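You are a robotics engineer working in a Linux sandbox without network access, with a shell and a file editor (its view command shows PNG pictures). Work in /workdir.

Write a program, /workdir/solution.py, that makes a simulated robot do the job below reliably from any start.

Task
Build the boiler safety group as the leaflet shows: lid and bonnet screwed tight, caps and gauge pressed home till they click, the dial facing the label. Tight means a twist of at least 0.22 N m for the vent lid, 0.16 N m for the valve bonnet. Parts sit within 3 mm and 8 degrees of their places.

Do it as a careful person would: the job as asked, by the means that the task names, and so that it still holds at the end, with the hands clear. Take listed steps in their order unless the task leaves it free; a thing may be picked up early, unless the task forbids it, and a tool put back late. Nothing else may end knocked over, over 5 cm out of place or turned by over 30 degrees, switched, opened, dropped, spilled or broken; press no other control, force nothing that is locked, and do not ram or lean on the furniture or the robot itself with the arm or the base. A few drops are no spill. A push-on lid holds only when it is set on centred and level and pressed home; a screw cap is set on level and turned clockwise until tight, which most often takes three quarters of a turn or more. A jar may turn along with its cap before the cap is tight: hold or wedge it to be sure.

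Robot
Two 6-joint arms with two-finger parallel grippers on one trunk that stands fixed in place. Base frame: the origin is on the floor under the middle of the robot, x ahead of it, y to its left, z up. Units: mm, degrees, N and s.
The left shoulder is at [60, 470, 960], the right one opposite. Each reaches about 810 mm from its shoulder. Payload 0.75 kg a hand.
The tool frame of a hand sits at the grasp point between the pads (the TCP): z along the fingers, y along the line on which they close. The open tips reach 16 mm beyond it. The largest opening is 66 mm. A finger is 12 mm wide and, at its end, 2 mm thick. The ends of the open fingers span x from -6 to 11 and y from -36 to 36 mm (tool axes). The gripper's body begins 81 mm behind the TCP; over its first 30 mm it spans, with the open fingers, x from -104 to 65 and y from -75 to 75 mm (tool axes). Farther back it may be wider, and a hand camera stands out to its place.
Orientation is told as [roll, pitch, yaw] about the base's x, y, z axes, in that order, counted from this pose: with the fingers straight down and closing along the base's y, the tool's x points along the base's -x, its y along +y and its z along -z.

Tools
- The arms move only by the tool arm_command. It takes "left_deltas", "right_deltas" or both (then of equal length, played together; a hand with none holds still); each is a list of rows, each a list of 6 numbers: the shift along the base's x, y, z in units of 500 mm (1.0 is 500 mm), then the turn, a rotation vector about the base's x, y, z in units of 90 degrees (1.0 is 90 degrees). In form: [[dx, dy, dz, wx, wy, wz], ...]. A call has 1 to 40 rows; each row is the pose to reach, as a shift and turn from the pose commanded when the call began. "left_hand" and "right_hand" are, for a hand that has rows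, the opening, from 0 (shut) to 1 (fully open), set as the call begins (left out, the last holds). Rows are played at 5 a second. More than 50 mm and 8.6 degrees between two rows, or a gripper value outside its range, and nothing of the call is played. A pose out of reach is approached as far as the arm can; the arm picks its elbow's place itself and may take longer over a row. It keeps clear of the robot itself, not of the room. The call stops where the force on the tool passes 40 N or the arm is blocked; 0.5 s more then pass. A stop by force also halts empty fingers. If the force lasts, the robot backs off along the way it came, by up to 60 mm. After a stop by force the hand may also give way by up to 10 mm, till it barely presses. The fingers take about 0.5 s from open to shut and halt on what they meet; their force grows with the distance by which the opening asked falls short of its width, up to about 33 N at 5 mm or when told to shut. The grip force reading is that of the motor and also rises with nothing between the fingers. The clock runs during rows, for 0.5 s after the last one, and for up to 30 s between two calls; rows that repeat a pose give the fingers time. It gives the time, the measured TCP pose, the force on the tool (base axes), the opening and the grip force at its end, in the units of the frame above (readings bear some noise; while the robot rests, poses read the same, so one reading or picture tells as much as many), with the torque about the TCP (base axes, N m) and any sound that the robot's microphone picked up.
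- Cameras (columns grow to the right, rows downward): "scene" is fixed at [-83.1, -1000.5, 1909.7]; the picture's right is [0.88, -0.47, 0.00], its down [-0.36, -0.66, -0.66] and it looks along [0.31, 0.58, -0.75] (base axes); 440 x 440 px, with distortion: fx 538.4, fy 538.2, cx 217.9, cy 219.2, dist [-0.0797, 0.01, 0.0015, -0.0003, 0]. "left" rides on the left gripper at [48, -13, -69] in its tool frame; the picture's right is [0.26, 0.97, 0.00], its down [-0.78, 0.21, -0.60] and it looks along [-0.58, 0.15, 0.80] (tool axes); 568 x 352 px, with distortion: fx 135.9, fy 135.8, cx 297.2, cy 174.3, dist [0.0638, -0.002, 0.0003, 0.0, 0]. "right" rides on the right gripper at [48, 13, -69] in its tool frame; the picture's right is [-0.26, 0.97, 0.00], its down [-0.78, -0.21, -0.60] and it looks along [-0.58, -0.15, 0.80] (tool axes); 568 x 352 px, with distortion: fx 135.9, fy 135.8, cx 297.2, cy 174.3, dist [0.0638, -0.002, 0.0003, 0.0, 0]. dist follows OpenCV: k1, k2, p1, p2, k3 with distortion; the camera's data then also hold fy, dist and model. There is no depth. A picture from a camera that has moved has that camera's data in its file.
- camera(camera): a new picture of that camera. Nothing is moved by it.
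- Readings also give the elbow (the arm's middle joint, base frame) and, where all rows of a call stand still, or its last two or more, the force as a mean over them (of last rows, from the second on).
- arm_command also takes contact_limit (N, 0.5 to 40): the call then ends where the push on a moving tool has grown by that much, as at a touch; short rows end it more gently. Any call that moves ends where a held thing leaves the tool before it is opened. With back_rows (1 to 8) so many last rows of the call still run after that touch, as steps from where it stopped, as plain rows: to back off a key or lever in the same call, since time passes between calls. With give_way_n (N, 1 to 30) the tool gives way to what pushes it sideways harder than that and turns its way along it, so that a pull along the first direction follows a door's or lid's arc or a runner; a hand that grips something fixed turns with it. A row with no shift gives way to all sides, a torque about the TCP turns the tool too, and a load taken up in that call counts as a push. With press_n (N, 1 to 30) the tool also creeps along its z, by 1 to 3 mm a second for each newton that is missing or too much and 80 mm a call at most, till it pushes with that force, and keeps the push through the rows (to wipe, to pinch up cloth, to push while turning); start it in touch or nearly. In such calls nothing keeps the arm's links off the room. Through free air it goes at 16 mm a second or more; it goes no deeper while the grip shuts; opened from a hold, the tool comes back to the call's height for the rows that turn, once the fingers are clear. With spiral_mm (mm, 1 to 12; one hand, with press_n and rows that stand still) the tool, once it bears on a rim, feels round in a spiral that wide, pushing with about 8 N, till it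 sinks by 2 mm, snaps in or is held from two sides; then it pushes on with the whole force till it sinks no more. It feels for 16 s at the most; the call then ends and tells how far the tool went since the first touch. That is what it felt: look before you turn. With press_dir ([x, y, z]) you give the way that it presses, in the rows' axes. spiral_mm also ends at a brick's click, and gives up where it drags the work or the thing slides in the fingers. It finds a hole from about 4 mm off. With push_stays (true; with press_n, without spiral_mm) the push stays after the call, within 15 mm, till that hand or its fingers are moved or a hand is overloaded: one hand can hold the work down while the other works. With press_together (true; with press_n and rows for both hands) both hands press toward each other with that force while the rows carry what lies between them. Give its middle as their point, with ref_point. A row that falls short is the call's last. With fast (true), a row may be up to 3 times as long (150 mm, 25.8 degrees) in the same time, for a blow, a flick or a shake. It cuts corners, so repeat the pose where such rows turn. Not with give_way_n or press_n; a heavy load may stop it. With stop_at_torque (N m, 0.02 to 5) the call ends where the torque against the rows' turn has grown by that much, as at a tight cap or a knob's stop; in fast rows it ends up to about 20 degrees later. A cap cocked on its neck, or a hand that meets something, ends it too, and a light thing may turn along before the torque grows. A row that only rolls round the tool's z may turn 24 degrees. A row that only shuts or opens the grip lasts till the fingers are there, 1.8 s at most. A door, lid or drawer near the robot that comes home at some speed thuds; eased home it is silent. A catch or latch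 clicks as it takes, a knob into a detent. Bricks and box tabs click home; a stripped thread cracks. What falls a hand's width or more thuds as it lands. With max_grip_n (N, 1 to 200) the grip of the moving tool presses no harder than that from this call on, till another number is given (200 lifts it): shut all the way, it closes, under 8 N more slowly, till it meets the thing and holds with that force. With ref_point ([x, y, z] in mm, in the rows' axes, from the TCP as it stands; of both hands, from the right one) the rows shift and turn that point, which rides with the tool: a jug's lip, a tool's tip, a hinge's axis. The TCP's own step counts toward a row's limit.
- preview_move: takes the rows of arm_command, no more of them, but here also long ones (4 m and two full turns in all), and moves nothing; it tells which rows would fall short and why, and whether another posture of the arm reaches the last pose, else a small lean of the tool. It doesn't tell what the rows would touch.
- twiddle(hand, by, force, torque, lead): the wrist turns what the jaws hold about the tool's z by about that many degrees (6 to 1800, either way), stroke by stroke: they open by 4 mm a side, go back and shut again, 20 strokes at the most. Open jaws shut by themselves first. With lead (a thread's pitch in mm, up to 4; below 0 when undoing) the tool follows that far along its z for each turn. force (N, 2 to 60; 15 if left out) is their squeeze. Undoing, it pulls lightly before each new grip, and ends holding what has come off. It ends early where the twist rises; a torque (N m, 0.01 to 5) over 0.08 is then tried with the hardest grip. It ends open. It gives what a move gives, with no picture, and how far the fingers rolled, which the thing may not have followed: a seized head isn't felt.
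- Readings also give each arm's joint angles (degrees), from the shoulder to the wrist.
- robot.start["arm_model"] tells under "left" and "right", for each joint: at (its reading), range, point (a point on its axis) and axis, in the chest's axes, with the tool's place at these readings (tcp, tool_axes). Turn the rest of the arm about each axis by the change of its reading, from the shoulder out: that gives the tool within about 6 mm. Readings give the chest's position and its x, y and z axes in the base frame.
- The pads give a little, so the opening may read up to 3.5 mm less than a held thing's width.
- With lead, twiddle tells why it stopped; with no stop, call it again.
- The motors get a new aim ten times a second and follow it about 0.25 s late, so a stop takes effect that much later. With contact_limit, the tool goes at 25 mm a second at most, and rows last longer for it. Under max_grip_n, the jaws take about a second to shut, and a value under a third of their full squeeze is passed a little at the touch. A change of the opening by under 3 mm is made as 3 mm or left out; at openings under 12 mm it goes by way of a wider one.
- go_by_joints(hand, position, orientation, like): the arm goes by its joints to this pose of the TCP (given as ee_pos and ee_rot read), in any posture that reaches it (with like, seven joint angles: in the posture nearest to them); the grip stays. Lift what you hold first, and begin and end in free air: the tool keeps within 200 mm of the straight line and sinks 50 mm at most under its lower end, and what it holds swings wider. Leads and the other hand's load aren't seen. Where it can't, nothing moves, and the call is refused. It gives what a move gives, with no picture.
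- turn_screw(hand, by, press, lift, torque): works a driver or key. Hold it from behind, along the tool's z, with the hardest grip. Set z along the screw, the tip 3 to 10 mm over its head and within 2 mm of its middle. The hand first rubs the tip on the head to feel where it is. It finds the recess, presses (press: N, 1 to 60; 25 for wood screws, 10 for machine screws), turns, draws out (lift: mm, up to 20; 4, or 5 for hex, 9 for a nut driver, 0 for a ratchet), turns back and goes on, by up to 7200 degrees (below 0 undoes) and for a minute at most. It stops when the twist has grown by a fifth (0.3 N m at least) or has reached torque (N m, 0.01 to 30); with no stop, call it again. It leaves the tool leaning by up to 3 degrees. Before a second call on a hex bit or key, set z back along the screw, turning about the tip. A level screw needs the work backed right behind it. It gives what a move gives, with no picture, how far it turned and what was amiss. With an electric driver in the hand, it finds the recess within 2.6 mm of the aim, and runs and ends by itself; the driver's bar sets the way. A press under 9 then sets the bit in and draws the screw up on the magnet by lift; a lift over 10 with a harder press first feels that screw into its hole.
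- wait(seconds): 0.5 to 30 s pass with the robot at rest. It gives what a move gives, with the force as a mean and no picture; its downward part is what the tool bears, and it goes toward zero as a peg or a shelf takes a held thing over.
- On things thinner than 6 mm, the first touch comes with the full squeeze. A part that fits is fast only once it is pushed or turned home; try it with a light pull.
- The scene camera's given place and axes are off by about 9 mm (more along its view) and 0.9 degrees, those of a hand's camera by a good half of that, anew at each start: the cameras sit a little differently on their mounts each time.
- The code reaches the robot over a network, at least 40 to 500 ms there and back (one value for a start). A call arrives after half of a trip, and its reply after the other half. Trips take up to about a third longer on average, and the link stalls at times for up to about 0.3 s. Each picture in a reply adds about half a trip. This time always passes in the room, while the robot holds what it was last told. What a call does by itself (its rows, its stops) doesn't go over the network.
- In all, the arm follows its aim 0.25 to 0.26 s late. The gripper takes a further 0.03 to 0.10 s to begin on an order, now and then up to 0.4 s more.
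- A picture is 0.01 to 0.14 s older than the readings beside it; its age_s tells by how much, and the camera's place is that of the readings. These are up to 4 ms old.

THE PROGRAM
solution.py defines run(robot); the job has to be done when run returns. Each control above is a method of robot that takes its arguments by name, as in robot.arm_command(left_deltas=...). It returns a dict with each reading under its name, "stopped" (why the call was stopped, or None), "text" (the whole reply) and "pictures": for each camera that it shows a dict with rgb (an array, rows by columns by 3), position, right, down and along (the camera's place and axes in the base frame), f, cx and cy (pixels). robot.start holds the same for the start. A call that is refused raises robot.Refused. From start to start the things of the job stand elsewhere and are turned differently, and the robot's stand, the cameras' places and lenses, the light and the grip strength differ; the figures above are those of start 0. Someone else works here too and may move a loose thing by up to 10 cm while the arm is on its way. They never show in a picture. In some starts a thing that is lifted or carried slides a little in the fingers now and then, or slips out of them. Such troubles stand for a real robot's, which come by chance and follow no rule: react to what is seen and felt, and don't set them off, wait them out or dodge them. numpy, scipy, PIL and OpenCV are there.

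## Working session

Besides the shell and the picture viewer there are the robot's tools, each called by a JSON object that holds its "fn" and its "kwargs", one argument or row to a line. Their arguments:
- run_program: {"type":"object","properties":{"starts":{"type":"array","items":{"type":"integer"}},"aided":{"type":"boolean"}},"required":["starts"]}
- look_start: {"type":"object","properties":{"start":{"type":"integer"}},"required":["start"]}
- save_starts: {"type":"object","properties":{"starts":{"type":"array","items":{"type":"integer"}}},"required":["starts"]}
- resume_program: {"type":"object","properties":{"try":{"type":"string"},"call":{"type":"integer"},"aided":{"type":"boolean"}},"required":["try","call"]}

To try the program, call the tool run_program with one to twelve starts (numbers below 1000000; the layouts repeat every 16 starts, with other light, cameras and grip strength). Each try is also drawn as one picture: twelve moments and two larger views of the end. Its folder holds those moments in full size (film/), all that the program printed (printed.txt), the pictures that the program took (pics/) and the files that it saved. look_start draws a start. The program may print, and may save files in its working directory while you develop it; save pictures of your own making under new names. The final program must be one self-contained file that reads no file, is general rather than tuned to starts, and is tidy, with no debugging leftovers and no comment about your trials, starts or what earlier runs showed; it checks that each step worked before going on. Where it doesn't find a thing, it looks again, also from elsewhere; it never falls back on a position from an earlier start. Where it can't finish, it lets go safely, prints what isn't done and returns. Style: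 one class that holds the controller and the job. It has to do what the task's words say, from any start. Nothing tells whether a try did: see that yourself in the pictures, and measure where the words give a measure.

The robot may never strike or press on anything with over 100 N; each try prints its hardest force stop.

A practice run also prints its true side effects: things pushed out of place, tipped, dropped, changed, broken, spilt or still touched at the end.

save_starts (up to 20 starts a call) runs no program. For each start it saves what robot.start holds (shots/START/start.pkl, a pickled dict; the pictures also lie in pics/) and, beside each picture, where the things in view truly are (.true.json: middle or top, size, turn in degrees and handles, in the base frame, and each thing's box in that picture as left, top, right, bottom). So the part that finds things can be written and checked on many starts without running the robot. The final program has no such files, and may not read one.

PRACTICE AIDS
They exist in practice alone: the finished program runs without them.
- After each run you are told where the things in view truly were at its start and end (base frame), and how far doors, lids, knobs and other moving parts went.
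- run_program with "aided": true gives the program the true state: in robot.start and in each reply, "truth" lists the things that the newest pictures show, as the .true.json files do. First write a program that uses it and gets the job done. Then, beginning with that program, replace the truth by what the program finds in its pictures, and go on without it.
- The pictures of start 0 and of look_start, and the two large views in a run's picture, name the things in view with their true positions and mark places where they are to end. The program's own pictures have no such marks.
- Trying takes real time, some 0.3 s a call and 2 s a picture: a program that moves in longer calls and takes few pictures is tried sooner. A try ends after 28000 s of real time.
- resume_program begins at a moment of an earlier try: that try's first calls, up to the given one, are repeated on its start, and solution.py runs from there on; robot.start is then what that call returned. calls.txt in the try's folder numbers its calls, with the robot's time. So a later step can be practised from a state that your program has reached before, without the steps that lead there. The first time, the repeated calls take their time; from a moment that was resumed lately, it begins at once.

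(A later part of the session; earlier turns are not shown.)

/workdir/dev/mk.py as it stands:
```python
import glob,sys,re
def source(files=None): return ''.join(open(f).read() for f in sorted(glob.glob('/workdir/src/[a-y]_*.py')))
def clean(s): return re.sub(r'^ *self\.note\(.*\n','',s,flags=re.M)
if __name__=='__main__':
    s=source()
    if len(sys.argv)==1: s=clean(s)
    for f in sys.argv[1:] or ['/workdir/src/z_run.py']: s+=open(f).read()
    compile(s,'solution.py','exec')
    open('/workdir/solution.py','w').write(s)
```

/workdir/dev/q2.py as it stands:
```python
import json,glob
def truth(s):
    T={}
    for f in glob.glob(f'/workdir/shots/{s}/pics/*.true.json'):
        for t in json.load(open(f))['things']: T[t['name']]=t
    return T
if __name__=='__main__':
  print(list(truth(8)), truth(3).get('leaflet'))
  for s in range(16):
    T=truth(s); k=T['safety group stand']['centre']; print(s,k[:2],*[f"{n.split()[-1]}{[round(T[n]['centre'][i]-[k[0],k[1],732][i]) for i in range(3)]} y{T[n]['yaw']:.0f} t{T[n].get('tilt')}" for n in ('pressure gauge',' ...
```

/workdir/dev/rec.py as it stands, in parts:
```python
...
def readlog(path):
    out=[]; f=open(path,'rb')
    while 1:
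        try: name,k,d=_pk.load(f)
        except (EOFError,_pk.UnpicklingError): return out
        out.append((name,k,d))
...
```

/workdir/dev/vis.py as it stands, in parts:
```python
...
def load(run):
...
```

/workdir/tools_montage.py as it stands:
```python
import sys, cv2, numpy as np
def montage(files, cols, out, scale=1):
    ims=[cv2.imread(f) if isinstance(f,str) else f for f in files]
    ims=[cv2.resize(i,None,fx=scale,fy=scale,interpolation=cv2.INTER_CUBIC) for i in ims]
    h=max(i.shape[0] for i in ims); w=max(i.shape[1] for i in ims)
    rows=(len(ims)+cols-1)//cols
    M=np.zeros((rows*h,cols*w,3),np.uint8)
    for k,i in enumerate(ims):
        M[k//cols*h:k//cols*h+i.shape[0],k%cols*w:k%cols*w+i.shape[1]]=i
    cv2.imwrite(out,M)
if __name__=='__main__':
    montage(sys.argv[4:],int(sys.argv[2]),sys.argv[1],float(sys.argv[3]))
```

{"fn": "run_program", "kwargs": {
  "starts": [208,209,210,211,212,213,214,215],
  "aided": false
}}

```text
start 208: the program ran to its end; ended at 3550 s after 1779 calls; force stops 0; side effects: none; picture: runs/050_start208/film.png
truly, at the start (base frame, mm): float middle [370.0, 66.0, 756.0], turned -63.0 degrees; fibre washer middle [433.0, 260.0, 741.0], turned -90.0 degrees; valve spindle middle [487.0, -189.0, 762.0], turned 68.0 degrees; spring middle [509.0, -363.0, 749.0], turned -57.0 degrees; spring collar middle [449.0, -236.0, 736.0], turned -134.0 degrees; vent lid middle [577.0, 312.0, 748.0], turned -179.0 degrees; vent cap middle [489.0, 331.0, 739.0], turned 165.0 degrees; valve bonnet middle [621.0, -197.0, 750.0], turned 157.0 degrees; valve cap middle [361.0, -185.0, 741.0], turned -112.0 degrees; pressure gauge middle [638.0, -96.0, 744.0], turned 93.0 degrees; safety group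 stand middle [473.0, -30.0, 782.0], turned -90.0 degrees; safety group kit board middle [503.0, -30.0, 735.0], turned -90.0 degrees
truly, at the end (base frame, mm): fibre washer middle [473.0, 45.0, 821.0], turned -100.0 degrees; vent lid middle [473.0, 45.0, 839.0], turned 83.0 degrees; vent cap middle [473.0, 45.0, 853.0], turned -86.0 degrees; valve bonnet middle [473.0, -105.0, 836.0], turned 102.0 degrees; valve cap middle [473.0, -105.0, 862.0], turned -61.0 degrees; pressure gauge middle [548.0, -57.0, 748.0], turned -110.0 degrees; blue thermometer middle [598.0, 474.0, 743.0], turned -90.0 degrees; red thermometer middle [598.0, 546.0, 743.0], turned -90.0 degrees; air vent middle [660.0, 474.0, 762.0], turned -90.0 degrees; square parts block middle [629.0, 510.0, 733.0], turned -90.0 degrees; blue valve cap middle [583.0, 615.0, 735.0], turned -90.0 degrees; air vent middle [660.0, 546.0, 762.0], turned -90.0 degrees
Trouble: the valve cap is no longer where it was.
Trouble: the valve cap slipped out of the fingers.
Trouble: the pressure gauge did not click.
Trouble: the pressure gauge is nowhere to be seen.
Trouble: the pressure gauge is nowhere to be seen.
Trouble: the pressure gauge is nowhere to be seen.
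Trouble: the pressure gauge is nowhere to be seen.
Trouble: the pressure gauge is nowhere to be seen.
Trouble: the pressure gauge is nowhere to be seen.
Trouble: the pressure gauge is nowhere to be seen.
Trouble: the pressure gauge is nowhere to be seen.
Trouble: the pressure gauge is nowhere to be seen.
Not fitted: pressure gauge.

start 209: the program ran to its end; ended at 1397 s after 641 calls; force stops 2, the hardest at 40 N; side effects: none; picture: runs/050_start209/film.png
truly, at the start (base frame, mm): float middle [386.0, 137.0, 744.0], turned 156.0 degrees; fibre washer middle [483.0, 260.0, 741.0], turned -90.0 degrees; valve spindle middle [385.0, -152.0, 750.0], turned 61.0 degrees; spring middle [594.0, -265.0, 749.0], turned -88.0 degrees; spring collar middle [408.0, -106.0, 736.0], turned -147.0 degrees; vent lid middle [677.0, 247.0, 748.0], turned 136.0 degrees; vent cap middle [583.0, 351.0, 727.0], turned 59.0 degrees; valve bonnet middle [661.0, -132.0, 750.0], turned -75.0 degrees; valve cap middle [466.0, -272.0, 741.0], turned 38.0 degrees; pressure gauge middle [675.0, 147.0, 744.0], turned 121.0 degrees; safety group stand middle [523.0, -30.0, 782.0], turned -90.0 degrees; safety group kit board middle [553.0, -30.0, 735.0], turned -90.0 degrees
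truly, at the end (base frame, mm): fibre washer middle [524.0, 44.0, 821.0], turned 34.0 degrees; vent lid middle [524.0, 45.0, 839.0], turned 108.0 degrees; vent cap middle [524.0, 45.0, 853.0], turned -81.0 degrees; valve bonnet middle [523.0, -105.0, 836.0], turned 126.0 degrees; valve cap middle [523.0, -105.0, 862.0], turned -83.0 degrees; pressure gauge middle [524.0, -30.0, 828.0], turned -88.0 degrees; blue thermometer middle [648.0, 474.0, 743.0], turned -90.0 degrees; red thermometer middle [648.0, 546.0, 743.0], turned -90.0 degrees
Trouble: neither hand can get at the vent cap.
Trouble: the vent cap has slid in the fingers.
Trouble: the right arm was stopped on its way.
Trouble: the left arm was stopped on its way.
The safety group is built.

start 210: the program ran to its end; ended at 1087 s after 518 calls; force stops 10, the hardest at 40 N; side effects: none; picture: runs/050_start210/film.png
truly, at the start (base frame, mm): float middle [505.0, 334.0, 756.0], turned 1.0 degrees; fibre washer middle [433.0, 410.0, 741.0], turned -90.0 degrees; valve spindle middle [427.0, -198.0, 762.0], turned 26.0 degrees; spring middle [443.0, -142.0, 749.0], turned -80.0 degrees; spring collar middle [377.0, -203.0, 736.0], turned 88.0 degrees; vent lid middle [579.0, 375.0, 748.0], turned 12.0 degrees; vent cap middle [550.0, 254.0, 739.0], turned 164.0 degrees; valve bonnet middle [590.0, -43.0, 750.0], turned -126.0 degrees; valve cap middle [354.0, -142.0, 741.0], turned 59.0 degrees; pressure gauge middle [621.0, 451.0, 744.0], turned -178.0 degrees; safety group stand middle [473.0, 120.0, 782.0], turned -90.0 degrees; safety group kit board middle [503.0, 120.0, 735.0], turned -90.0 degrees
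truly, at the end (base frame, mm): valve spindle middle [473.0, 46.0, 828.0], turned 174.0 degrees; spring middle [474.0, 47.0, 821.0], turned -11.0 degrees; spring collar middle [474.0, 46.0, 842.0], turned -31.0 degrees; vent lid middle [473.0, 195.0, 839.0], turned 92.0 degrees; vent cap middle [473.0, 195.0, 853.0], turned -107.0 degrees; valve bonnet middle [581.0, -39.0, 750.0], turned -177.0 degrees; valve cap middle [354.0, -142.0, 741.0], turned 59.0 degrees; pressure gauge middle [621.0, 451.0, 744.0], turned -178.0 degrees; blue thermometer middle [598.0, 624.0, 743.0], turned -90.0 degrees; safety group stand middle [473.0, 120.0, 782.0], turned -90.0 degrees
Trouble: the right arm was stopped on its way.
Trouble: the fibre washer slipped out of the fingers.
Trouble: the fibre washer slipped out of the fingers.
Trouble: the fibre washer does not sit right.
Trouble: the fingers missed the valve bonnet.
Trouble: the right arm was stopped on its way.
Trouble: the right arm was stopped on its way.
Trouble: the right arm was stopped on its way.
Trouble: the right arm was stopped on its way.
Trouble: the right arm was stopped on its way.
Trouble: the right arm was stopped on its way.
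Trouble: the right arm was stopped on its way.
Trouble: the right arm was stopped on its way.
Trouble: the right arm was stopped on its way.
Not fitted: valve bonnet, valve cap, pressure gauge.

start 211: the program ran to its end; ended at 1252 s after 636 calls; force stops 0; side effects: none; picture: runs/050_start211/film.png
truly, at the start (base frame, mm): float middle [498.0, 466.0, 744.0], turned -93.0 degrees; fibre washer middle [383.0, 360.0, 741.0], turned -90.0 degrees; valve spindle middle [344.0, -176.0, 762.0], turned -107.0 degrees; spring middle [348.0, -13.0, 749.0], turned -90.0 degrees; spring collar middle [313.0, -115.0, 736.0], turned 55.0 degrees; vent lid middle [578.0, 158.0, 748.0], turned 161.0 degrees; vent cap middle [494.0, 268.0, 739.0], turned 46.0 degrees; valve bonnet middle [558.0, 54.0, 750.0], turned 93.0 degrees; valve cap middle [444.0, -173.0, 741.0], turned -72.0 degrees; pressure gauge middle [565.0, 411.0, 744.0], turned 113.0 degrees; safety group stand middle [423.0, 70.0, 782.0], turned -90.0 degrees; safety group kit board middle [453.0, 70.0, 735.0], turned -90.0 degrees; blue thermometer middle [548.0, 574.0, 743.0], turned -90.0 degrees; leaflet middle [730.0, 132.0, 853.0], turned -89.0 degrees; air vent middle [610.0, 574.0, 762.0], turned -90.0 degrees; square parts block middle [579.0, 610.0, 733.0], turned -90.0 degrees
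truly, at the end (base frame, mm): vent lid middle [422.0, 144.0, 839.0], turned 177.0 degrees; valve bonnet middle [422.0, -6.0, 836.0], turned 159.0 degrees; valve cap middle [422.0, -6.0, 862.0], turned 88.0 degrees; pressure gauge middle [422.0, 69.0, 828.0], turned -89.0 degrees; blue thermometer middle [548.0, 574.0, 743.0], turned -90.0 degrees; air vent middle [610.0, 574.0, 762.0], turned -90.0 degrees; red thermometer middle [548.0, 646.0, 743.0], turned -90.0 degrees; square parts block middle [579.0, 610.0, 733.0], turned -90.0 degrees; air vent middle [610.0, 646.0, 762.0], turned -90.0 degrees; blue valve cap middle [533.0, 715.0, 735.0], turned -90.0 degrees
Trouble: the fibre washer does not sit right.
Trouble: the valve spindle does not sit right.
The safety group is built.

start 212: the program ran to its end; ended at 1122 s after 577 calls; force stops 0; side effects: none; picture: runs/050_start212/film.png
truly, at the start (base frame, mm): float middle [354.0, 27.0, 756.0], turned -65.0 degrees; fibre washer middle [433.0, 310.0, 741.0], turned -90.0 degrees; valve spindle middle [506.0, -151.0, 762.0], turned -158.0 degrees; spring middle [376.0, 122.0, 749.0], turned -143.0 degrees; spring collar middle [329.0, -109.0, 725.0], turned -61.0 degrees; vent lid middle [569.0, 351.0, 748.0], turned -124.0 degrees; vent cap middle [452.0, 380.0, 739.0], turned 88.0 degrees; valve bonnet middle [636.0, -103.0, 750.0], turned -169.0 degrees; valve cap middle [409.0, -327.0, 741.0], turned 90.0 degrees; pressure gauge middle [577.0, 74.0, 744.0], turned -114.0 degrees; safety group stand middle [473.0, 20.0, 782.0], turned -90.0 degrees; safety group kit board middle [503.0, 20.0, 735.0], turned -90.0 degrees
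truly, at the end (base frame, mm): fibre washer middle [473.0, 95.0, 821.0], turned 39.0 degrees; vent lid middle [474.0, 94.0, 839.0], turned 115.0 degrees; valve bonnet middle [473.0, -56.0, 836.0], turned -96.0 degrees; valve cap middle [473.0, -56.0, 862.0], turned -99.0 degrees; pressure gauge middle [474.0, 19.0, 828.0], turned -88.0 degrees; blue thermometer middle [598.0, 524.0, 743.0], turned -90.0 degrees; air vent middle [660.0, 524.0, 762.0], turned -90.0 degrees; square parts block middle [629.0, 560.0, 733.0], turned -90.0 degrees
The safety group is built.

start 213: the program ran to its end; ended at 1143 s after 615 calls; force stops 0; side effects: none; picture: runs/050_start213/film.png
truly, at the start (base frame, mm): float middle [509.0, 287.0, 756.0], turned 73.0 degrees; fibre washer middle [433.0, 310.0, 741.0], turned -90.0 degrees; valve spindle middle [546.0, -126.0, 762.0], turned 28.0 degrees; spring middle [382.0, -127.0, 749.0], turned 61.0 degrees; spring collar middle [388.0, -279.0, 736.0], turned 167.0 degrees; vent lid middle [612.0, 161.0, 748.0], turned -145.0 degrees; vent cap middle [341.0, 9.0, 727.0], turned 128.0 degrees; valve bonnet middle [562.0, -480.0, 738.0], turned -117.0 degrees; valve cap middle [381.0, -211.0, 741.0], turned 68.0 degrees; pressure gauge middle [632.0, 53.0, 744.0], turned 83.0 degrees; safety group stand middle [473.0, 20.0, 782.0], turned -90.0 degrees; safety group kit board middle [503.0, 20.0, 735.0], turned -90.0 degrees
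truly, at the end (base frame, mm): fibre washer middle [473.0, 96.0, 821.0], turned 4.0 degrees; vent lid middle [473.0, 96.0, 839.0], turned 152.0 degrees; vent cap middle [473.0, 96.0, 853.0], turned -3.0 degrees; valve bonnet middle [474.0, -54.0, 836.0], turned 133.0 degrees; valve cap middle [474.0, -54.0, 862.0], turned -153.0 degrees; pressure gauge middle [474.0, 21.0, 828.0], turned -87.0 degrees; blue thermometer middle [598.0, 524.0, 743.0], turned -90.0 degrees; air vent middle [660.0, 524.0, 762.0], turned -90.0 degrees; square parts block middle [629.0, 560.0, 733.0], turned -90.0 degrees
Trouble: the fibre washer does not sit right.
Trouble: the fibre washer slipped out of the fingers.
Trouble: the spring collar is no longer where it was.
The safety group is built.

start 214: the program ran to its end; ended at 1263 s after 650 calls; force stops 0; side effects: none; picture: runs/050_start214/film.png
truly, at the start (base frame, mm): float middle [376.0, 27.0, 744.0], turned -47.0 degrees; fibre washer middle [483.0, 210.0, 741.0], turned -90.0 degrees; valve spindle middle [516.0, -351.0, 762.0], turned 10.0 degrees; spring middle [423.0, -246.0, 749.0], turned 51.0 degrees; spring collar middle [406.0, -150.0, 736.0], turned -78.0 degrees; vent lid middle [635.0, 269.0, 748.0], turned 62.0 degrees; vent cap middle [443.0, 117.0, 739.0], turned -164.0 degrees; valve bonnet middle [687.0, -105.0, 750.0], turned -9.0 degrees; valve cap middle [460.0, -350.0, 741.0], turned 89.0 degrees; pressure gauge middle [678.0, 190.0, 744.0], turned -154.0 degrees; safety group stand middle [523.0, -80.0, 782.0], turned -90.0 degrees; safety group kit board middle [553.0, -80.0, 735.0], turned -90.0 degrees
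truly, at the end (base frame, mm): fibre washer middle [525.0, -4.0, 821.0], turned 149.0 degrees; vent lid middle [524.0, -5.0, 839.0], turned -55.0 degrees; vent cap middle [524.0, -5.0, 853.0], turned -34.0 degrees; valve bonnet middle [525.0, -155.0, 836.0], turned -128.0 degrees; valve cap middle [525.0, -155.0, 862.0], turned -111.0 degrees; pressure gauge middle [525.0, -80.0, 828.0], turned -88.0 degrees; blue thermometer middle [648.0, 424.0, 743.0], turned -90.0 degrees; red thermometer middle [648.0, 496.0, 743.0], turned -90.0 degrees; blue valve cap middle [633.0, 565.0, 735.0], turned -90.0 degrees; square parts block middle [679.0, 460.0, 733.0], turned -90.0 degrees
Trouble: the fibre washer does not sit right.
Trouble: the fingers missed the fibre washer.
Trouble: the vent cap slipped out of the fingers.
The safety group is built.

start 215: the program ran to its end; ended at 1112 s after 563 calls; force stops 0; side effects: none; picture: runs/050_start215/film.png
truly, at the start (base frame, mm): float middle [602.0, 237.0, 756.0], turned 55.0 degrees; fibre washer middle [483.0, 260.0, 741.0], turned -90.0 degrees; valve spindle middle [556.0, -252.0, 762.0], turned 146.0 degrees; spring middle [414.0, 87.0, 749.0], turned 8.0 degrees; spring collar middle [465.0, -219.0, 736.0], turned -156.0 degrees; vent lid middle [637.0, 58.0, 748.0], turned 99.0 degrees; vent cap middle [567.0, 337.0, 739.0], turned -160.0 degrees; valve bonnet middle [669.0, -168.0, 750.0], turned -85.0 degrees; valve cap middle [420.0, -109.0, 741.0], turned -37.0 degrees; pressure gauge middle [631.0, -82.0, 744.0], turned -95.0 degrees; safety group stand middle [523.0, -30.0, 782.0], turned -90.0 degrees; safety group kit board middle [553.0, -30.0, 735.0], turned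 -90.0 degrees
truly, at the end (base frame, mm): fibre washer middle [524.0, 45.0, 821.0], turned 6.0 degrees; vent lid middle [524.0, 44.0, 839.0], turned 150.0 degrees; vent cap middle [524.0, 44.0, 853.0], turned -81.0 degrees; valve bonnet middle [523.0, -106.0, 836.0], turned -164.0 degrees; valve cap middle [523.0, -106.0, 862.0], turned 84.0 degrees; pressure gauge middle [524.0, -31.0, 828.0], turned -93.0 degrees; blue thermometer middle [648.0, 474.0, 743.0], turned -90.0 degrees; red thermometer middle [648.0, 546.0, 743.0], turned -90.0 degrees
The safety group is built.
```

```bash
cd /workdir/runs; ls 050_start210; grep -n -i "stop\|block" 050_start210/calls.txt | cut -c1-260 | head -40; echo; grep -n -i "stop\|block" 050_start209/calls.txt | cut -c1-260 | head -40; sed -n 1,12p 050_start210/calls.txt | cut -c1-400
```

```text
calls.txt
film
film.png
pics
printed.txt
solution.py

1 5.2 s arm_command
2 7.8 s arm_command
3 10.9 s arm_command
4 11.2 s camera
5 14.7 s arm_command
6 15.0 s camera
7 18.1 s arm_command
8 18.5 s camera
9 21.8 s arm_command
10 22.2 s camera
11 25.4 s arm_command
12 25.8 s camera
```

View /workdir/runs/050_start210/film.png

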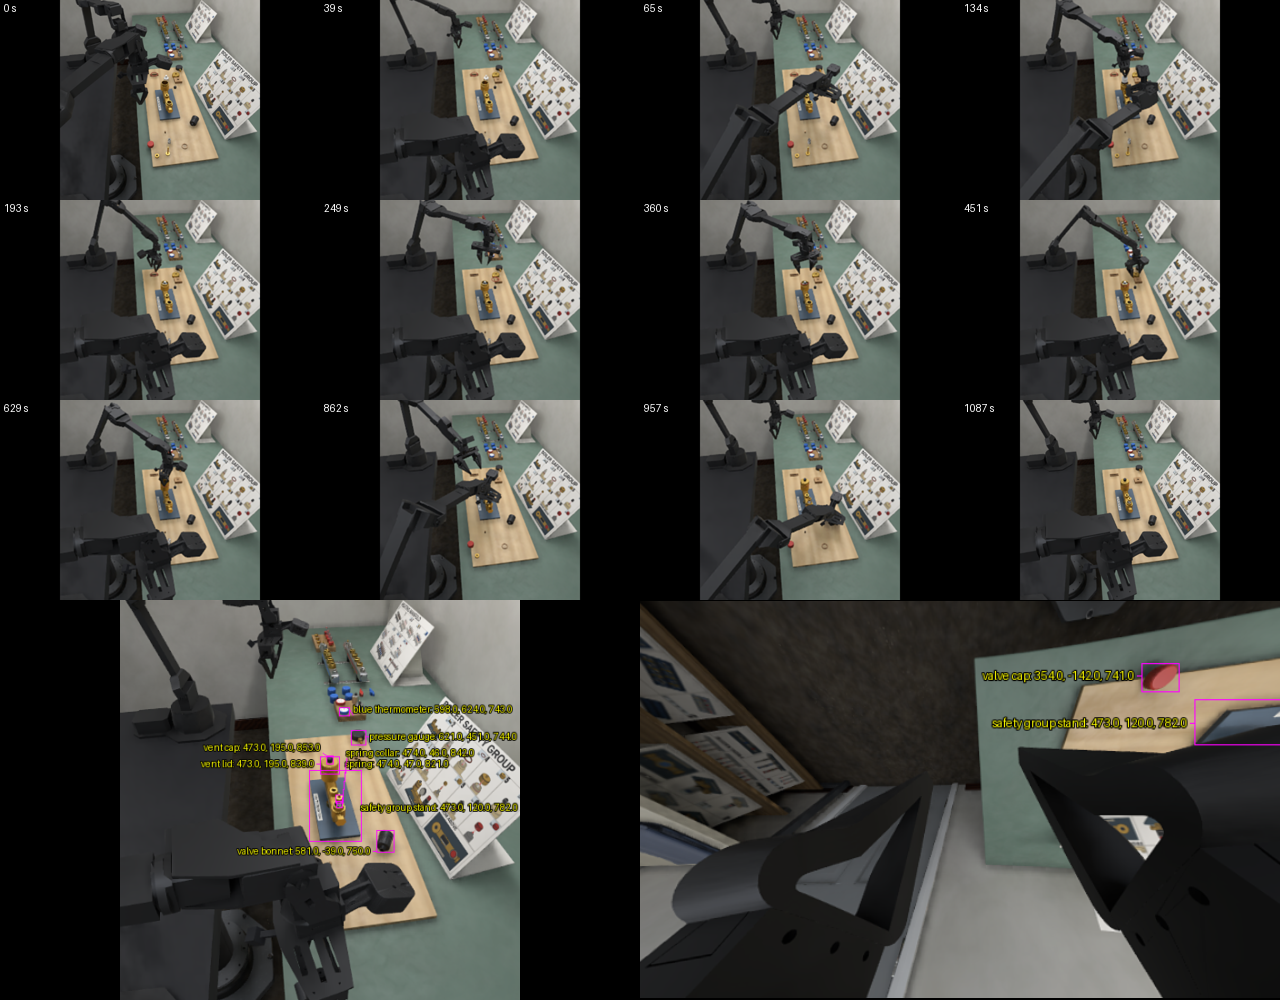

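View /workdir/runs/050_start208/film.png

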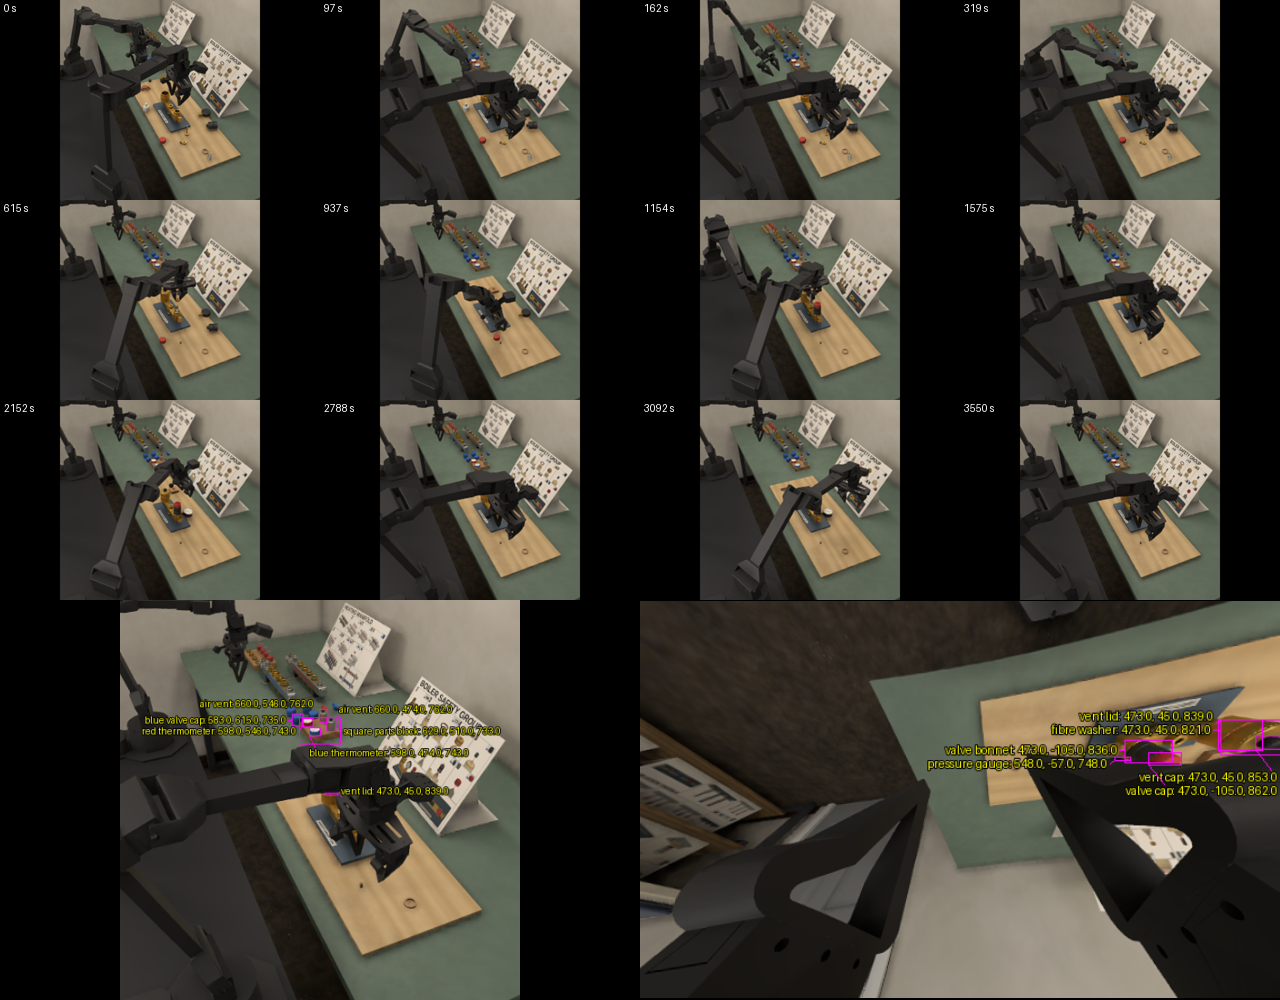

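```bash
cd /workdir/dev; cat seq.py pm.py pc.py rec.py dbg.py y6.py L.py; tail -62 ../runs/050_start210/calls.txt | tr '\n' ';'
```

```text
import sys,glob,json,os
d='/workdir/runs/'+sys.argv[1]; a,b=map(int,sys.argv[2:4]); T={int(l.split()[0]):l.split()[1] for l in open(d+'/calls.txt')}
out=[]
for f in sorted(glob.glob(d+'/pics/*.json')):
    n=int(os.path.basename(f)[:3])
    if a<=n<=b:
        j=json.load(open(f)); out.append(f"{n}{os.path.basename(f)[4]}@{float(T.get(n,0)):.0f} "+','.join('%.0f'%v for v in j['position']))
print(' | '.join(out))
import sys,glob,cv2,numpy as np
ims=[]
for a in sys.argv[1:]:
    run,ns=a.split(':')
    for n in ns.split(','):
        for f in sorted(glob.glob(f'/workdir/runs/{run}/pics/{int(n):03d}_*.png')):
            im=cv2.rotate(cv2.imread(f),cv2.ROTATE_180)[:352,:568].copy(); cv2.putText(im,run[-3:]+' '+f.split('/')[-1][:-4],(4,16),0,.55,(0,255,255),2); ims.append(im)
n=3; ims+=[ims[0]*0]*(-len(ims)%n); cv2.imwrite('/workdir/v/a.png',np.vstack([np.hstack(ims[i:i+n]) for i in range(0,len(ims),n)]))
# crops round a base-frame point from a run's pictures: RUN x y z half n1,n2..
import sys,glob,json,cv2,numpy as np
ims=[]; a=sys.argv[1:]
while a:
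    run,P,half,ns=a[0],np.array(a[1].split(','),float),float(a[2]),a[3]; a=a[4:]
    for n in ns.split(','):
        for f in sorted(glob.glob(f'/workdir/runs/{run}/pics/{int(n):03d}_*.png')):
            j=json.load(open(f[:-3]+'json')); im=cv2.imread(f); e=np.array(j['position']); R=np.array([j['right'],j['down'],j['along']])
            z=P-e; z/=np.linalg.norm(z); x=np.cross(z,[0,0,1.]); x/=np.linalg.norm(x); y=np.cross(z,x); g=np.linspace(-half,half,280)
            L=(P+g[None,:,None]*x+g[:,None,None]*y-e)@R.T; u=L[...,:2]/np.maximum(L[...,2:],1); r2=(u**2).sum(-1,keepdims=True); k=j['dist']
            px=(u*(1+k[0]*r2+k[1]*r2**2)*[j['f'],j['fy']]+[j['cx'],j['cy']]).astype(np.float32)
            c=cv2.remap(im,px,None,cv2.INTER_CUBIC); cv2.putText(c,run[-3:]+' '+f.split('/')[-1][:-4],(4,16),0,.5,(0,255,255),2); ims.append(c)
n=6; ims+=[ims[0]*0]*(-len(ims)%n); cv2.imwrite('/workdir/v/a.png',np.vstack([np.hstack(ims[i:i+n]) for i in range(0,len(ims),n)]))
import pickle as _pk, os as _os, time as _tm, traceback as _tb
np.set_printoptions(precision=2,suppress=True,linewidth=200)
class Rec:
    def __init__(s,robot):
        s.r=robot; s.start=robot.start; s.Refused=robot.Refused; s.n=0; s.f=open('log.pkl','wb'); s.truth={}; s.keep('start',{},robot.start)
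    def keep(s,name,k,r):
        for t in r.get('truth',[]): s.truth[t['name']]=t
        d=dict(r); d['pictures']={h:dict(p,rgb=cv2.imencode('.png',p['rgb'])[1]) for h,p in r.get('pictures',{}).items()}
        _pk.dump((name,k,d),s.f); s.f.flush()
    def __getattr__(s,name):
        def call(**k):
            r=getattr(s.r,name)(**k); s.n+=1; s.keep(name,k,r); return r
        return call
def readlog(path):
    out=[]; f=open(path,'rb')
    while 1:
        try: name,k,d=_pk.load(f)
        except (EOFError,_pk.UnpicklingError): return out
        out.append((name,k,d))
def unpack(d): return dict(d,pictures={h:dict(p,rgb=cv2.imdecode(p['rgb'],1)) for h,p in d['pictures'].items()})
class Replay:
    class Refused(Exception): pass
    def __init__(s,path,n=0):
        s.log=readlog(path); s.start=unpack(s.log[0][2]); s.n=n; s.truth={}
        for _,_,d in s.log[:n+1]:
            for t in d.get('truth',[]): s.truth[t['name']]=t
    def __getattr__(s,name):
        def call(**k):
            s.n+=1
            if s.n>=len(s.log) or s.log[s.n][0]!=name: raise StopIteration(f'replay ends at {s.n}: wants {name}')
            r=unpack(s.log[s.n][2])
            for t in r.get('truth',[]): s.truth[t['name']]=t
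            return r
        return call
def save_state(b,name):
    d=dict(vars(b)); r=d.pop('robot'); d['views']=[Item(**dict({k:x for k,x in vars(v).items() if k!='shares'},shares=None,rgb=v.rgb.astype(np.uint8))) for v in d['views']]
    _pk.dump((d,r.n,r.truth),open(name+'.pkl','wb')); print('STATE',name,'call',r.n,'t',b.reply['clock'])
def load_state(cls,robot,path):
    d,n,truth=_pk.load(open(path,'rb')); b=cls.__new__(cls); b.__dict__.update(d); b.robot=robot; robot.n=n; robot.truth.update(truth)
    for v in b.views: v.rgb=v.rgb.astype(np.float32)
    return b

def _fmt(a):
    if isinstance(a,np.ndarray): return '['+' '.join('%.1f'%v for v in a.ravel())+']'
    if isinstance(a,(tuple,list)): return '('+' '.join(map(_fmt,a))+')'
    if isinstance(a,float): return '%.4g'%a
    return str(a)
def _shot(b,v,part,name,half=50):
    P=carry(part.pose,part.height/2*Z); e=v.camera[:3,3]; z=unit(P-e); x=unit(np.cross(z,Z)); y=np.cross(z,x); D=np.linalg.norm(P-e); n=300
    g=np.linspace(-half,half,n); im=sample(v.rgb.astype(np.uint8),project(v,P+g[None,:,None]*x+g[:,None,None]*y),cv2.INTER_CUBIC,0)[...,::-1].copy()
    w=[BOARD,b.stand]+[p for p in b.parts.values() if p.pose is not None]
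    for body,c in ((part,(255,0,255)),(b.stand,(255,255,0))):
        r=contour(v,body,w,3).point-e; u=np.c_[r@x,r@y]/(r@z)[:,None]*D
        for a in (u+half)/(2*half)*(n-1):
            if abs(a).max()<5000: cv2.circle(im,tuple(np.round(a*8).astype(int)),6,c,-1,cv2.LINE_AA,3)
    for th,c in ((3,(0,0,0)),(1,(255,255,255))): cv2.putText(im,name,(3,14),0,.45,c,th)
    b.robot.shots=getattr(b.robot,'__dict__').get('shots',0)+1
    cv2.imwrite('dbg_%04d_%03d.png'%(b.robot.n,b.robot.shots),im)
def _truth(b,part):
    T=b.robot.truth
    if part is None or part.name not in T or part.pose is None: return ''
    t=T[part.name]; k=T['safety group kit board']['centre']; f=part.pose if part.grip is None else [b.tool(a)@part.grip for a in b.arms if a.load is part][0]
    h=carry(f,part.hull); m=(h.max(0)+h.min(0))/2; c=np.array(t['centre'])-[k[0]-30,k[1],732]
    return ' |T '+_fmt(c)+' err '+_fmt(m-c)+' foot %.1f tilt %s/%.0f'%(t['foot_top_z'][0]-732,t['tilt'],angle_between(f[:3,2],Z))
def _note(self,tag,part,*a,views=()):
    with open('notes.txt','a') as f: print(self.robot.n,'%.0f'%self.reply['clock'],tag,part.name.split()[-1] if part else '',*map(_fmt,a),_truth(self,part),*[l for l in self.reply['text'].split('\n') if l.startswith(('heard','stopped'))],file=f)
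    if views:
        V=[Item(**dict(vars(v),shares=None,rgb=cv2.imencode('.png',v.rgb.astype(np.uint8))[1],hidden=cv2.imencode('.png',v.hidden)[1],arm=None,side=v.arm.side,mount=v.arm.mount)) for v in views]
        _pk.dump(dict(n=self.robot.n,tag=tag,name=part.name,views=V,poses={n:p.pose for n,p in self.parts.items()},seated=[p.name for p in self.fitted()],grip=part.grip,stand=self.stand.pose,tools={a.side:self.tool(a) for a in self.arms},truth=dict(self.robot.truth)),open('views.pkl','ab'))
    for v in views: _shot(self,v,part,f'{self.robot.n} {tag} {part.name}')
SafetyGroupBuilder.note=_note
def extra(b): return [l for l in b.reply['text'].split('\n') if not l.startswith(('left','right','chest','clock'))]
def fresh(b):
    new={p.name:p for p in make_parts()}
    for n,p in b.parts.items():
        for k in ('solids','grips','hull','size','squeeze','tilts','area','height','waist'): setattr(p,k,getattr(new[n],k))
        for k,v in vars(new[n]).items(): vars(p).setdefault(k,v)
    return b
def resumed(robot,path):
    r=Rec(robot); b=fresh(load_state(SafetyGroupBuilder,r,'/workdir/runs/'+path+'.pkl')); vars(b).setdefault("failed_grips",[]); b.read(robot.start); b.stand.solids=STAND.solids
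    new=[Item(part=b.parts[n],site=s,mouth=m,rest=r,home=h,twist=TWISTS.get(n),pushed=n in PUSH_FITS) for n,s,m,r,h in STEPS]
    old=getattr(b,'steps',[Item(reached=False,clicked=False,turned=0,done=False) for _ in new]); b.steps=[Item(**dict(vars(o),**vars(n))) for o,n in zip(old,new)]
    return b
def tr(b,name):
    T=b.robot.truth; t=T[name]; s=T['safety group stand']; k=T['safety group kit board']['centre']
    return f"{np.array(t['centre'])-[k[0]-30,k[1],732]} yaw {t['yaw']} tilt {t['tilt']} foot {t['foot_top_z'][0]-732} stand {s['centre'][0]-k[0]+30},{s['centre'][1]-k[1]},{s['yaw']+90}"

def run(robot):
    r=Rec(robot); b=SafetyGroupBuilder(r); fit=b.fit; t0=_tm.process_time(); log=[]
    def f(step):
        fit(step); b.views=b.views[-2:]; k=b.steps.index(step)+1; _save(b,'s%d'%k); log.append('%d:%d@%.0f'%(k,r.n,b.reply['clock']))
    def _save(b,name):
        d={k:v for k,v in vars(b).items() if k!='robot' and not callable(v)}; d['views']=[Item(**dict(vars(v),shares=None,rgb=v.rgb.astype(np.uint8))) for v in d['views']]
        keep={p.name:p.grips for p in b.parts.values()}
        for p in b.parts.values(): p.grips=None
        _pk.dump((d,r.n,r.truth),open(name+'.pkl','wb'))
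        for p in b.parts.values(): p.grips=keep[p.name]
    def g(step):
        if not log: _save(b,'s0'); log.append('0:%d@%.0f'%(r.n,b.reply['clock']))
        if r.n>1300: raise RuntimeError('too long')
        f(step)
    b.fit=g
    if 'hook' in globals(): hook(b)
    try: b.build()
    except Exception: _tb.print_exc(limit=-4,file=open('error.txt','w')); print('EXCEPTION',open('error.txt').read()[-200:])
    print(*log,'cpu %.0f'%(_tm.process_time()-t0))
import mk,pickle,glob,json,sys,time,os
open('/workdir/dev/_lib.py','w').write(mk.source())
from _lib import *
import _lib
sys.path.append('/workdir')
from tools_montage import montage
np.set_printoptions(precision=2,suppress=True,linewidth=200)
def oldviews():
    V=[]
    for c in pickle.load(open('cams.pkl','rb')):
        o=np.r_[c['S'][:2],732]; hid=c['hide'].astype(np.uint8); hid[:3]=hid[-3:]=1; hid[:,:3]=hid[:,-3:]=1
        V.append(Item(rgb=c['rgb'].astype(np.float32),balance=board_colour(log_colour(cv2.blur(c['rgb'],(3,3))),np.array([5.1,.01,-.29])),q=c['q'],camera=pose(c['t']-o,c['R']),focal=np.array([c['f'],c['fy']]),centre=np.array([c['cx'],c['cy']]),distortion=np.array(c['dist'],float),hidden=hid,side=c['h'],run=c['run'],truth=c['truth'],origin=o,w=c['w'],mount=pose(c['tm'],c['Rm']),read=pose(c['tp'],c['tR'])))
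    return V
def crop(v,P,half,n=260,pts=None,w=None,gamma=1):
    P=np.array(P,float); e=v.camera[:3,3]; z=unit(P-e); x=unit(np.cross(z,Z)); y=np.cross(z,x); D=np.linalg.norm(P-e)
    g=np.linspace(-half,half,n); im=sample(np.ascontiguousarray(v.rgb).astype(np.uint8),project(v,P+g[None,:,None]*x+g[:,None,None]*y),cv2.INTER_CUBIC,0)[...,::-1].copy()
    if gamma!=1: im=(255*(im/255.)**gamma).astype(np.uint8)
    if pts is not None:
        r=pts-e; u=np.c_[r@x,r@y]/(r@z)[:,None]*D
        for i,a in enumerate((u+half)/(2*half)*(n-1)):
            if abs(a).max()<5000: cv2.circle(im,tuple(np.round(a*8).astype(int)),8,(255,0,255) if w is None or w[i]>.3 else (255,255,0),-1,cv2.LINE_AA,3)
    return im
def full(v,pts=None,scale=2,w=None):
    im=cv2.resize(v.rgb[...,::-1].astype(np.uint8),None,fx=scale,fy=scale,interpolation=cv2.INTER_CUBIC)
    if pts is not None and len(pts):
        for i,u in enumerate(project(v,pts)):
            if abs(u).max()<3000: cv2.circle(im,tuple(np.round(((u+.5)*scale-.5)*8).astype(int)),7,(255,0,255) if w is None or w[i]>.3 else (255,255,0),-1,cv2.LINE_AA,3)
    return cv2.rotate(im,cv2.ROTATE_180)
def text(im,s,y=14): cv2.putText(im,s,(3,y),0,.45,(0,0,0),3); cv2.putText(im,s,(3,y),0,.45,(255,255,255),1); return im
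exec(open('/workdir/dev/rec.py').read().replace("_pk.load(","_U("),globals())
class _Un(pickle.Unpickler):
    def find_class(s,m,n): return globals()[n] if m in('__main__','<run_path>','solution') else super().find_class(m,n)
def _U(f): return _Un(f).load()
class Dummy:
    class Refused(Exception): pass
    def __init__(s): s.truth={}
def state(path):
    return load_state(SafetyGroupBuilder,Dummy(),'/workdir/runs/'+path+'.pkl')
def tmid(b,name):
    T=b.robot.truth; return np.array(T[name]['centre'])-[*T['safety group stand']['centre'][:2],732]
def surveyed(s):
    b=state(f'02{6 if s in (2,3,7,11,12) else 2}_start{s}/s1'); b.stand=Item(**vars(STAND)); b.parts={p.name:p for p in make_parts()}; b.views=[]
    for n,f in pickle.load(open('/workdir/dev/surv.pkl','rb'))[s].items(): b.parts[n].pose=f
    return b

def noted(run):
    f=open(f'/workdir/runs/{run}/views.pkl','rb'); out=[]
    while 1:
        try: d=Item(**_U(f))
        except EOFError: return out
        for v in d.views:
            v.rgb=cv2.imdecode(v.rgb,1); v.hidden=cv2.imdecode(v.hidden,0)
        out.append(d)
def scene(d):
    P={p.name:p for p in make_parts()}
    for n,f in d.poses.items(): P[n].pose=f
    st=Item(**dict(vars(STAND),pose=d.stand))
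    for v in d.views:
        v.rgb=v.rgb.astype(np.float32); v.arm=Item(rays=sight_lines(v,mesh(np.arange(.5,352,2),np.arange(.5,568,2))[:,::-1].copy()))
        ex=cast([BOARD,st],v.camera[:3,3],v.arm.rays[::7]@v.camera[:3,:3].T)[1]; bd=(ex==MATERIAL['wood'])&(v.hidden[::2,::2].ravel()[::7]==0)
        if bd.sum()>80: v.balance=board_colour(log_colour(cv2.blur(v.rgb,(3,3))[::2,::2].reshape(-1,3)[::7][bd]))
    return P[d.name],[BOARD,st]+[p for p in P.values() if p.pose is not None]
def tc(d,name=None):
    k=d.truth['safety group kit board']['centre']; return np.array(d.truth[name or d.name]['centre'])-[k[0]-30,k[1],732]
def save(ims,n=5,name='a'):
    ims=list(ims)+[ims[0]*0]*(-len(ims)%n); cv2.imwrite(f'/workdir/v/{name}.png',np.vstack([np.hstack(ims[i:i+n]) for i in range(0,len(ims),n)]))

from q2 import truth
def synth(s):
    r=Dummy(); r.start=pickle.load(open(f'/workdir/shots/{s}/start.pkl','rb')); b=SafetyGroupBuilder(r); T=truth(s); k=T['safety group stand']['centre']; b.layout=np.array([k[0],k[1],732,0.])
    for n,p in b.parts.items():
        if n not in T: continue
        t=T[n]; f=spin(2,t['yaw']-90)@spin(1,t['tilt']) if t['tilt'] else spin(2,t['yaw']+90)
        if t['tilt'] and not p.round: f=f@spin(2,180)
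        S=pickle.load(open('/workdir/dev/surv.pkl','rb')).get(s,{}).get(n)
        if t['tilt'] and p.round and S is not None: f=pose(0*Z,S[:3,:3])
        h=carry(f,p.hull); p.pose=pose(np.array(t['centre'])-[k[0],k[1],732]-(h.max(0)+h.min(0))/2)@f
    return b
457 970.9 s arm_command;458 973.3 s arm_command;459 973.6 s camera;460 975.5 s arm_command;461 976.7 s arm_command;462 978.0 s arm_command;463 979.9 s arm_command;464 982.3 s arm_command;465 982.6 s camera;466 986.3 s arm_command;467 986.7 s camera;468 990.5 s arm_command;469 991.8 s arm_command;470 993.2 s arm_command;471 995.1 s arm_command;472 998.5 s arm_command;473 998.8 s camera;474 1002.4 s arm_command;475 1002.8 s camera;476 1006.5 s arm_command;477 1007.8 s arm_command;478 1009.2 s arm_command;479 1011.1 s arm_command;480 1014.5 s arm_command;481 1014.9 s camera;482 1016.8 s arm_command;483 1018.0 s arm_command;484 1019.2 s arm_command;485 1021.1 s arm_command;486 1023.4 s arm_command;487 1023.7 s camera;488 1027.3 s arm_command;489 1027.6 s camera;490 1031.0 s arm_command;491 1032.2 s arm_command;492 1033.7 s arm_command;493 1035.5 s arm_command;494 1038.9 s arm_command;495 1039.2 s camera;496 1042.8 s arm_command;497 1043.2 s camera;498 1047.0 s arm_command;499 1048.2 s arm_command;500 1049.6 s arm_command;501 1051.7 s arm_command;502 1055.0 s arm_command;503 1055.4 s camera;504 1059.0 s arm_command;505 1059.3 s camera;506 1062.9 s arm_command;507 1064.2 s arm_command;508 1065.6 s arm_command;509 1067.5 s arm_command;510 1070.9 s arm_command;511 1071.3 s camera;512 1074.9 s arm_command;513 1075.2 s camera;514 1078.8 s arm_command;515 1080.0 s arm_command;516 1081.4 s arm_command;517 1083.3 s arm_command;518 1086.7 s arm_command;
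```

```bash
cd /workdir/dev; ls ../runs/*/log.pkl | tail -60 | tr '\n' ' '; cat > z1.py <<'E'
from L import *
rows=[]
for f in sorted(glob.glob('/workdir/runs/03[5-9]*/log.pkl')+glob.glob('/workdir/runs/04*/log.pkl')):
    log=readlog(f); prev=None
    for n,(name,k,d) in enumerate(log):
        if name=='arm_command':
            side='left' if 'left_deltas' in k else 'right'
            if k.get('fast'):
                rows.append((f.split('/')[3],n,side,np.array(d[side+'_joint angles']),np.array(d[side+'_force']),d['stopped'],np.array(prev[side+'_joint angles']),np.array(d[side+'_ee_pos'])))
        prev=d
pickle.dump(rows,open('fastrows.pkl','wb'))
print(len(rows))
E
python z1.py; cat > z2.py <<'E'
import pickle,numpy as np
np.set_printoptions(precision=1,suppress=True,linewidth=200)
R=pickle.load(open('fastrows.pkl','rb'))
el=np.array([r[3][3] for r in R]); F=np.array([np.linalg.norm(r[4]) for r in R])
for a in range(25,130,5):
    m=(el>=a)&(el<a+5)
    if m.any(): print(a,m.sum(),np.percentile(F[m],[10,50,90,99,100]))
for r in R:
    if r[5]: print(r)
E
python z2.py
```

```text
../runs/023_start3/log.pkl ../runs/024_start3/log.pkl ../runs/025_start3/log.pkl ../runs/026_start11/log.pkl ../runs/026_start12/log.pkl ../runs/026_start2/log.pkl ../runs/026_start3/log.pkl ../runs/026_start6/log.pkl ../runs/026_start7/log.pkl ../runs/027_start3/log.pkl ../runs/028_start0/log.pkl ../runs/028_start11/log.pkl ../runs/028_start3/log.pkl ../runs/029_start20/log.pkl ../runs/029_start22/log.pkl ../runs/029_start23/log.pkl ../runs/029_start24/log.pkl ../runs/029_start25/log.pkl ../runs/029_start27/log.pkl ../runs/029_start28/log.pkl ../runs/029_start29/log.pkl ../runs/029_start30/log.pkl ../runs/029_start31/log.pkl ../runs/030_start16/log.pkl ../runs/030_start19/log.pkl ../runs/030_start27/log.pkl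 ../runs/031_start19/log.pkl ../runs/032_start19/log.pkl ../runs/033_start19/log.pkl ../runs/034_start19/log.pkl ../runs/035_start160/log.pkl ../runs/035_start161/log.pkl ../runs/035_start162/log.pkl ../runs/035_start164/log.pkl ../runs/035_start165/log.pkl ../runs/035_start167/log.pkl ../runs/035_start168/log.pkl ../runs/035_start171/log.pkl ../runs/035_start172/log.pkl ../runs/035_start174/log.pkl ../runs/037_start160/log.pkl ../runs/039_start163/log.pkl ../runs/039_start166/log.pkl ../runs/039_start169/log.pkl ../runs/039_start170/log.pkl ../runs/039_start173/log.pkl ../runs/039_start175/log.pkl ../runs/039_start183/log.pkl ../runs/039_start187/log.pkl ../runs/040_start173/log.pkl ../runs/041_start179/log.pkl ../runs/041_start182/log.pkl ../runs/041_start185/log.pkl ../runs/041_start188/log.pkl ../runs/041_start189/log.pkl ../runs/041_start191/log.pkl ../runs/042_start189/log.pkl ../runs/043_start182/log.pkl ../runs/048_start182/log.pkl ../runs/049_start182/log.pkl Traceback (most recent call last):
  File "/workdir/dev/z1.py", line 9, in <module>
    rows.append((f.split('/')[3],n,side,np.array(d[side+'_joint angles']),np.array(d[side+'_force']),d['stopped'],np.array(prev[side+'_joint angles']),np.array(d[side+'_ee_pos'])))
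                                                                                                                           ~~~~^^^^^^^^^^^^^^^^^^^^^^
KeyError: 'left_joint angles'
Traceback (most recent call last):
  File "/workdir/dev/z2.py", line 3, in <module>
    R=pickle.load(open('fastrows.pkl','rb'))
                  ~~~~^^^^^^^^^^^^^^^^^^^^^
FileNotFoundError: [Errno 2] No such file or directory: 'fastrows.pkl'
```

```bash
cd /workdir/dev; sed -i "s/        prev=d/        prev=d if 'left_joint angles' in d else prev/" z1.py; python z1.py; python z2.py
```

```text
3443
25 1 [2.4 2.4 2.4 2.4 2.4]
30 52 [ 2.   5.8 10.4 12.8 13.6]
35 357 [ 1.8  3.5 10.5 12.5 13.5]
40 351 [ 1.7  2.9  9.6 12.7 13.5]
45 158 [ 1.6  2.6  8.  10.6 10.9]
50 145 [ 1.6  2.4  5.6  9.5 10.9]
55 145 [ 1.4  2.3  5.8 10.  11.2]
60 133 [1.1 2.  3.1 6.8 8. ]
65 170 [1.4 2.2 3.1 5.9 7.5]
70 135 [1.2 2.1 4.4 6.  6.9]
75 152 [1.3 2.4 5.1 6.2 6.6]
80 137 [1.3 2.1 3.2 5.3 6.4]
85 137 [1.5 2.1 3.3 5.3 6. ]
90 127 [1.3 2.  2.8 4.9 5.2]
95 136 [1.3 1.9 4.1 5.  5.4]
100 108 [1.5 2.2 3.2 4.4 4.7]
105 136 [1.4 2.  3.2 4.7 5. ]
110 691 [2.2 3.7 4.6 5.2 5.5]
115 76 [1.5 2.1 2.5 3.2 4.1]
120 29 [1.4 2.  2.6 3.1 3.2]
125 32 [1.3 2.  2.7 3.2 3.2]
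('039_start166', 411, 'right', array([ 29.1,  60.8,   0. ,  42.3, -16.6,  88.7, 122.2]), array([2.1, 1.2, 1.5]), 'stopped in row 14 (right hand): the held thing left the tool; the commanded pose is now the measured one', array([28.3, 65.1,  0. , 40. , 13.3, 40.2, 39.3]), array([ 563.6, -255.4,  799.1]))
('039_start183', 143, 'left', array([ 29.2,  44.9,   0. ,  54.4,  40.4,  44.8, -55.9]), array([-5.7,  3.1,  0. ]), 'stopped in row 5 (left hand): the held thing left the tool; the commanded pose is now the measured one', array([ 29.2,  61.9,   0. ,  55.4,  54.2,  27.4, -70.1]), array([603.1,  62.9, 954. ]))
('041_start179', 97, 'left', array([  40. ,   34.4,    0. ,   74.9,    5.3,   76. , -153.3]), array([-2.6,  2.5,  0.9]), 'stopped in row 11 (left hand): the held thing left the tool; the commanded pose is now the measured one', array([  16.2,   21.6,    0. ,  119.1,    6.5,   44.7, -149.8]), array([419. , 145.1, 876.6]))
('048_start182', 160, 'right', array([   5.4,   45.8,    0. ,   71.2,   45.9,   73.3, -110.9]), array([-0.3,  0. ,  1.1]), 'stopped in row 11 (right hand): the held thing left the tool; the commanded pose is now the measured one', array([45.2, 41.3,  0. , 70.7, -4.6, 28.2, 11.2]), array([ 559.2, -284.8,  845.1]))
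('049_start182', 15, 'left', array([ 45.1,  37.3,   0. ,  59.7, -10.1,  60.3,  22.7]), array([-0.4,  0.7,  0.9]), 'stopped in row 8 (left hand): the held thing left the tool; the commanded pose is now the measured one', array([ 43.4,  38.2,   0. ,  93.4, -42.9,  46.8, 100.8]), array([508. ,  63.4, 944.7]))
('049_start182', 41, 'left', array([45.8, 50.5,  0. , 51.4,  0.7, 47.5, -5.4]), array([ 4.2, -4.2, -0.1]), 'stopped in row 10 (left hand): the held thing left the tool; the commanded pose is now the measured one', array([ 28.5,  42.7,   0. ,  85.6,  36.2,  44. , -88.6]), array([522.4,  -7.4, 870.9]))
```

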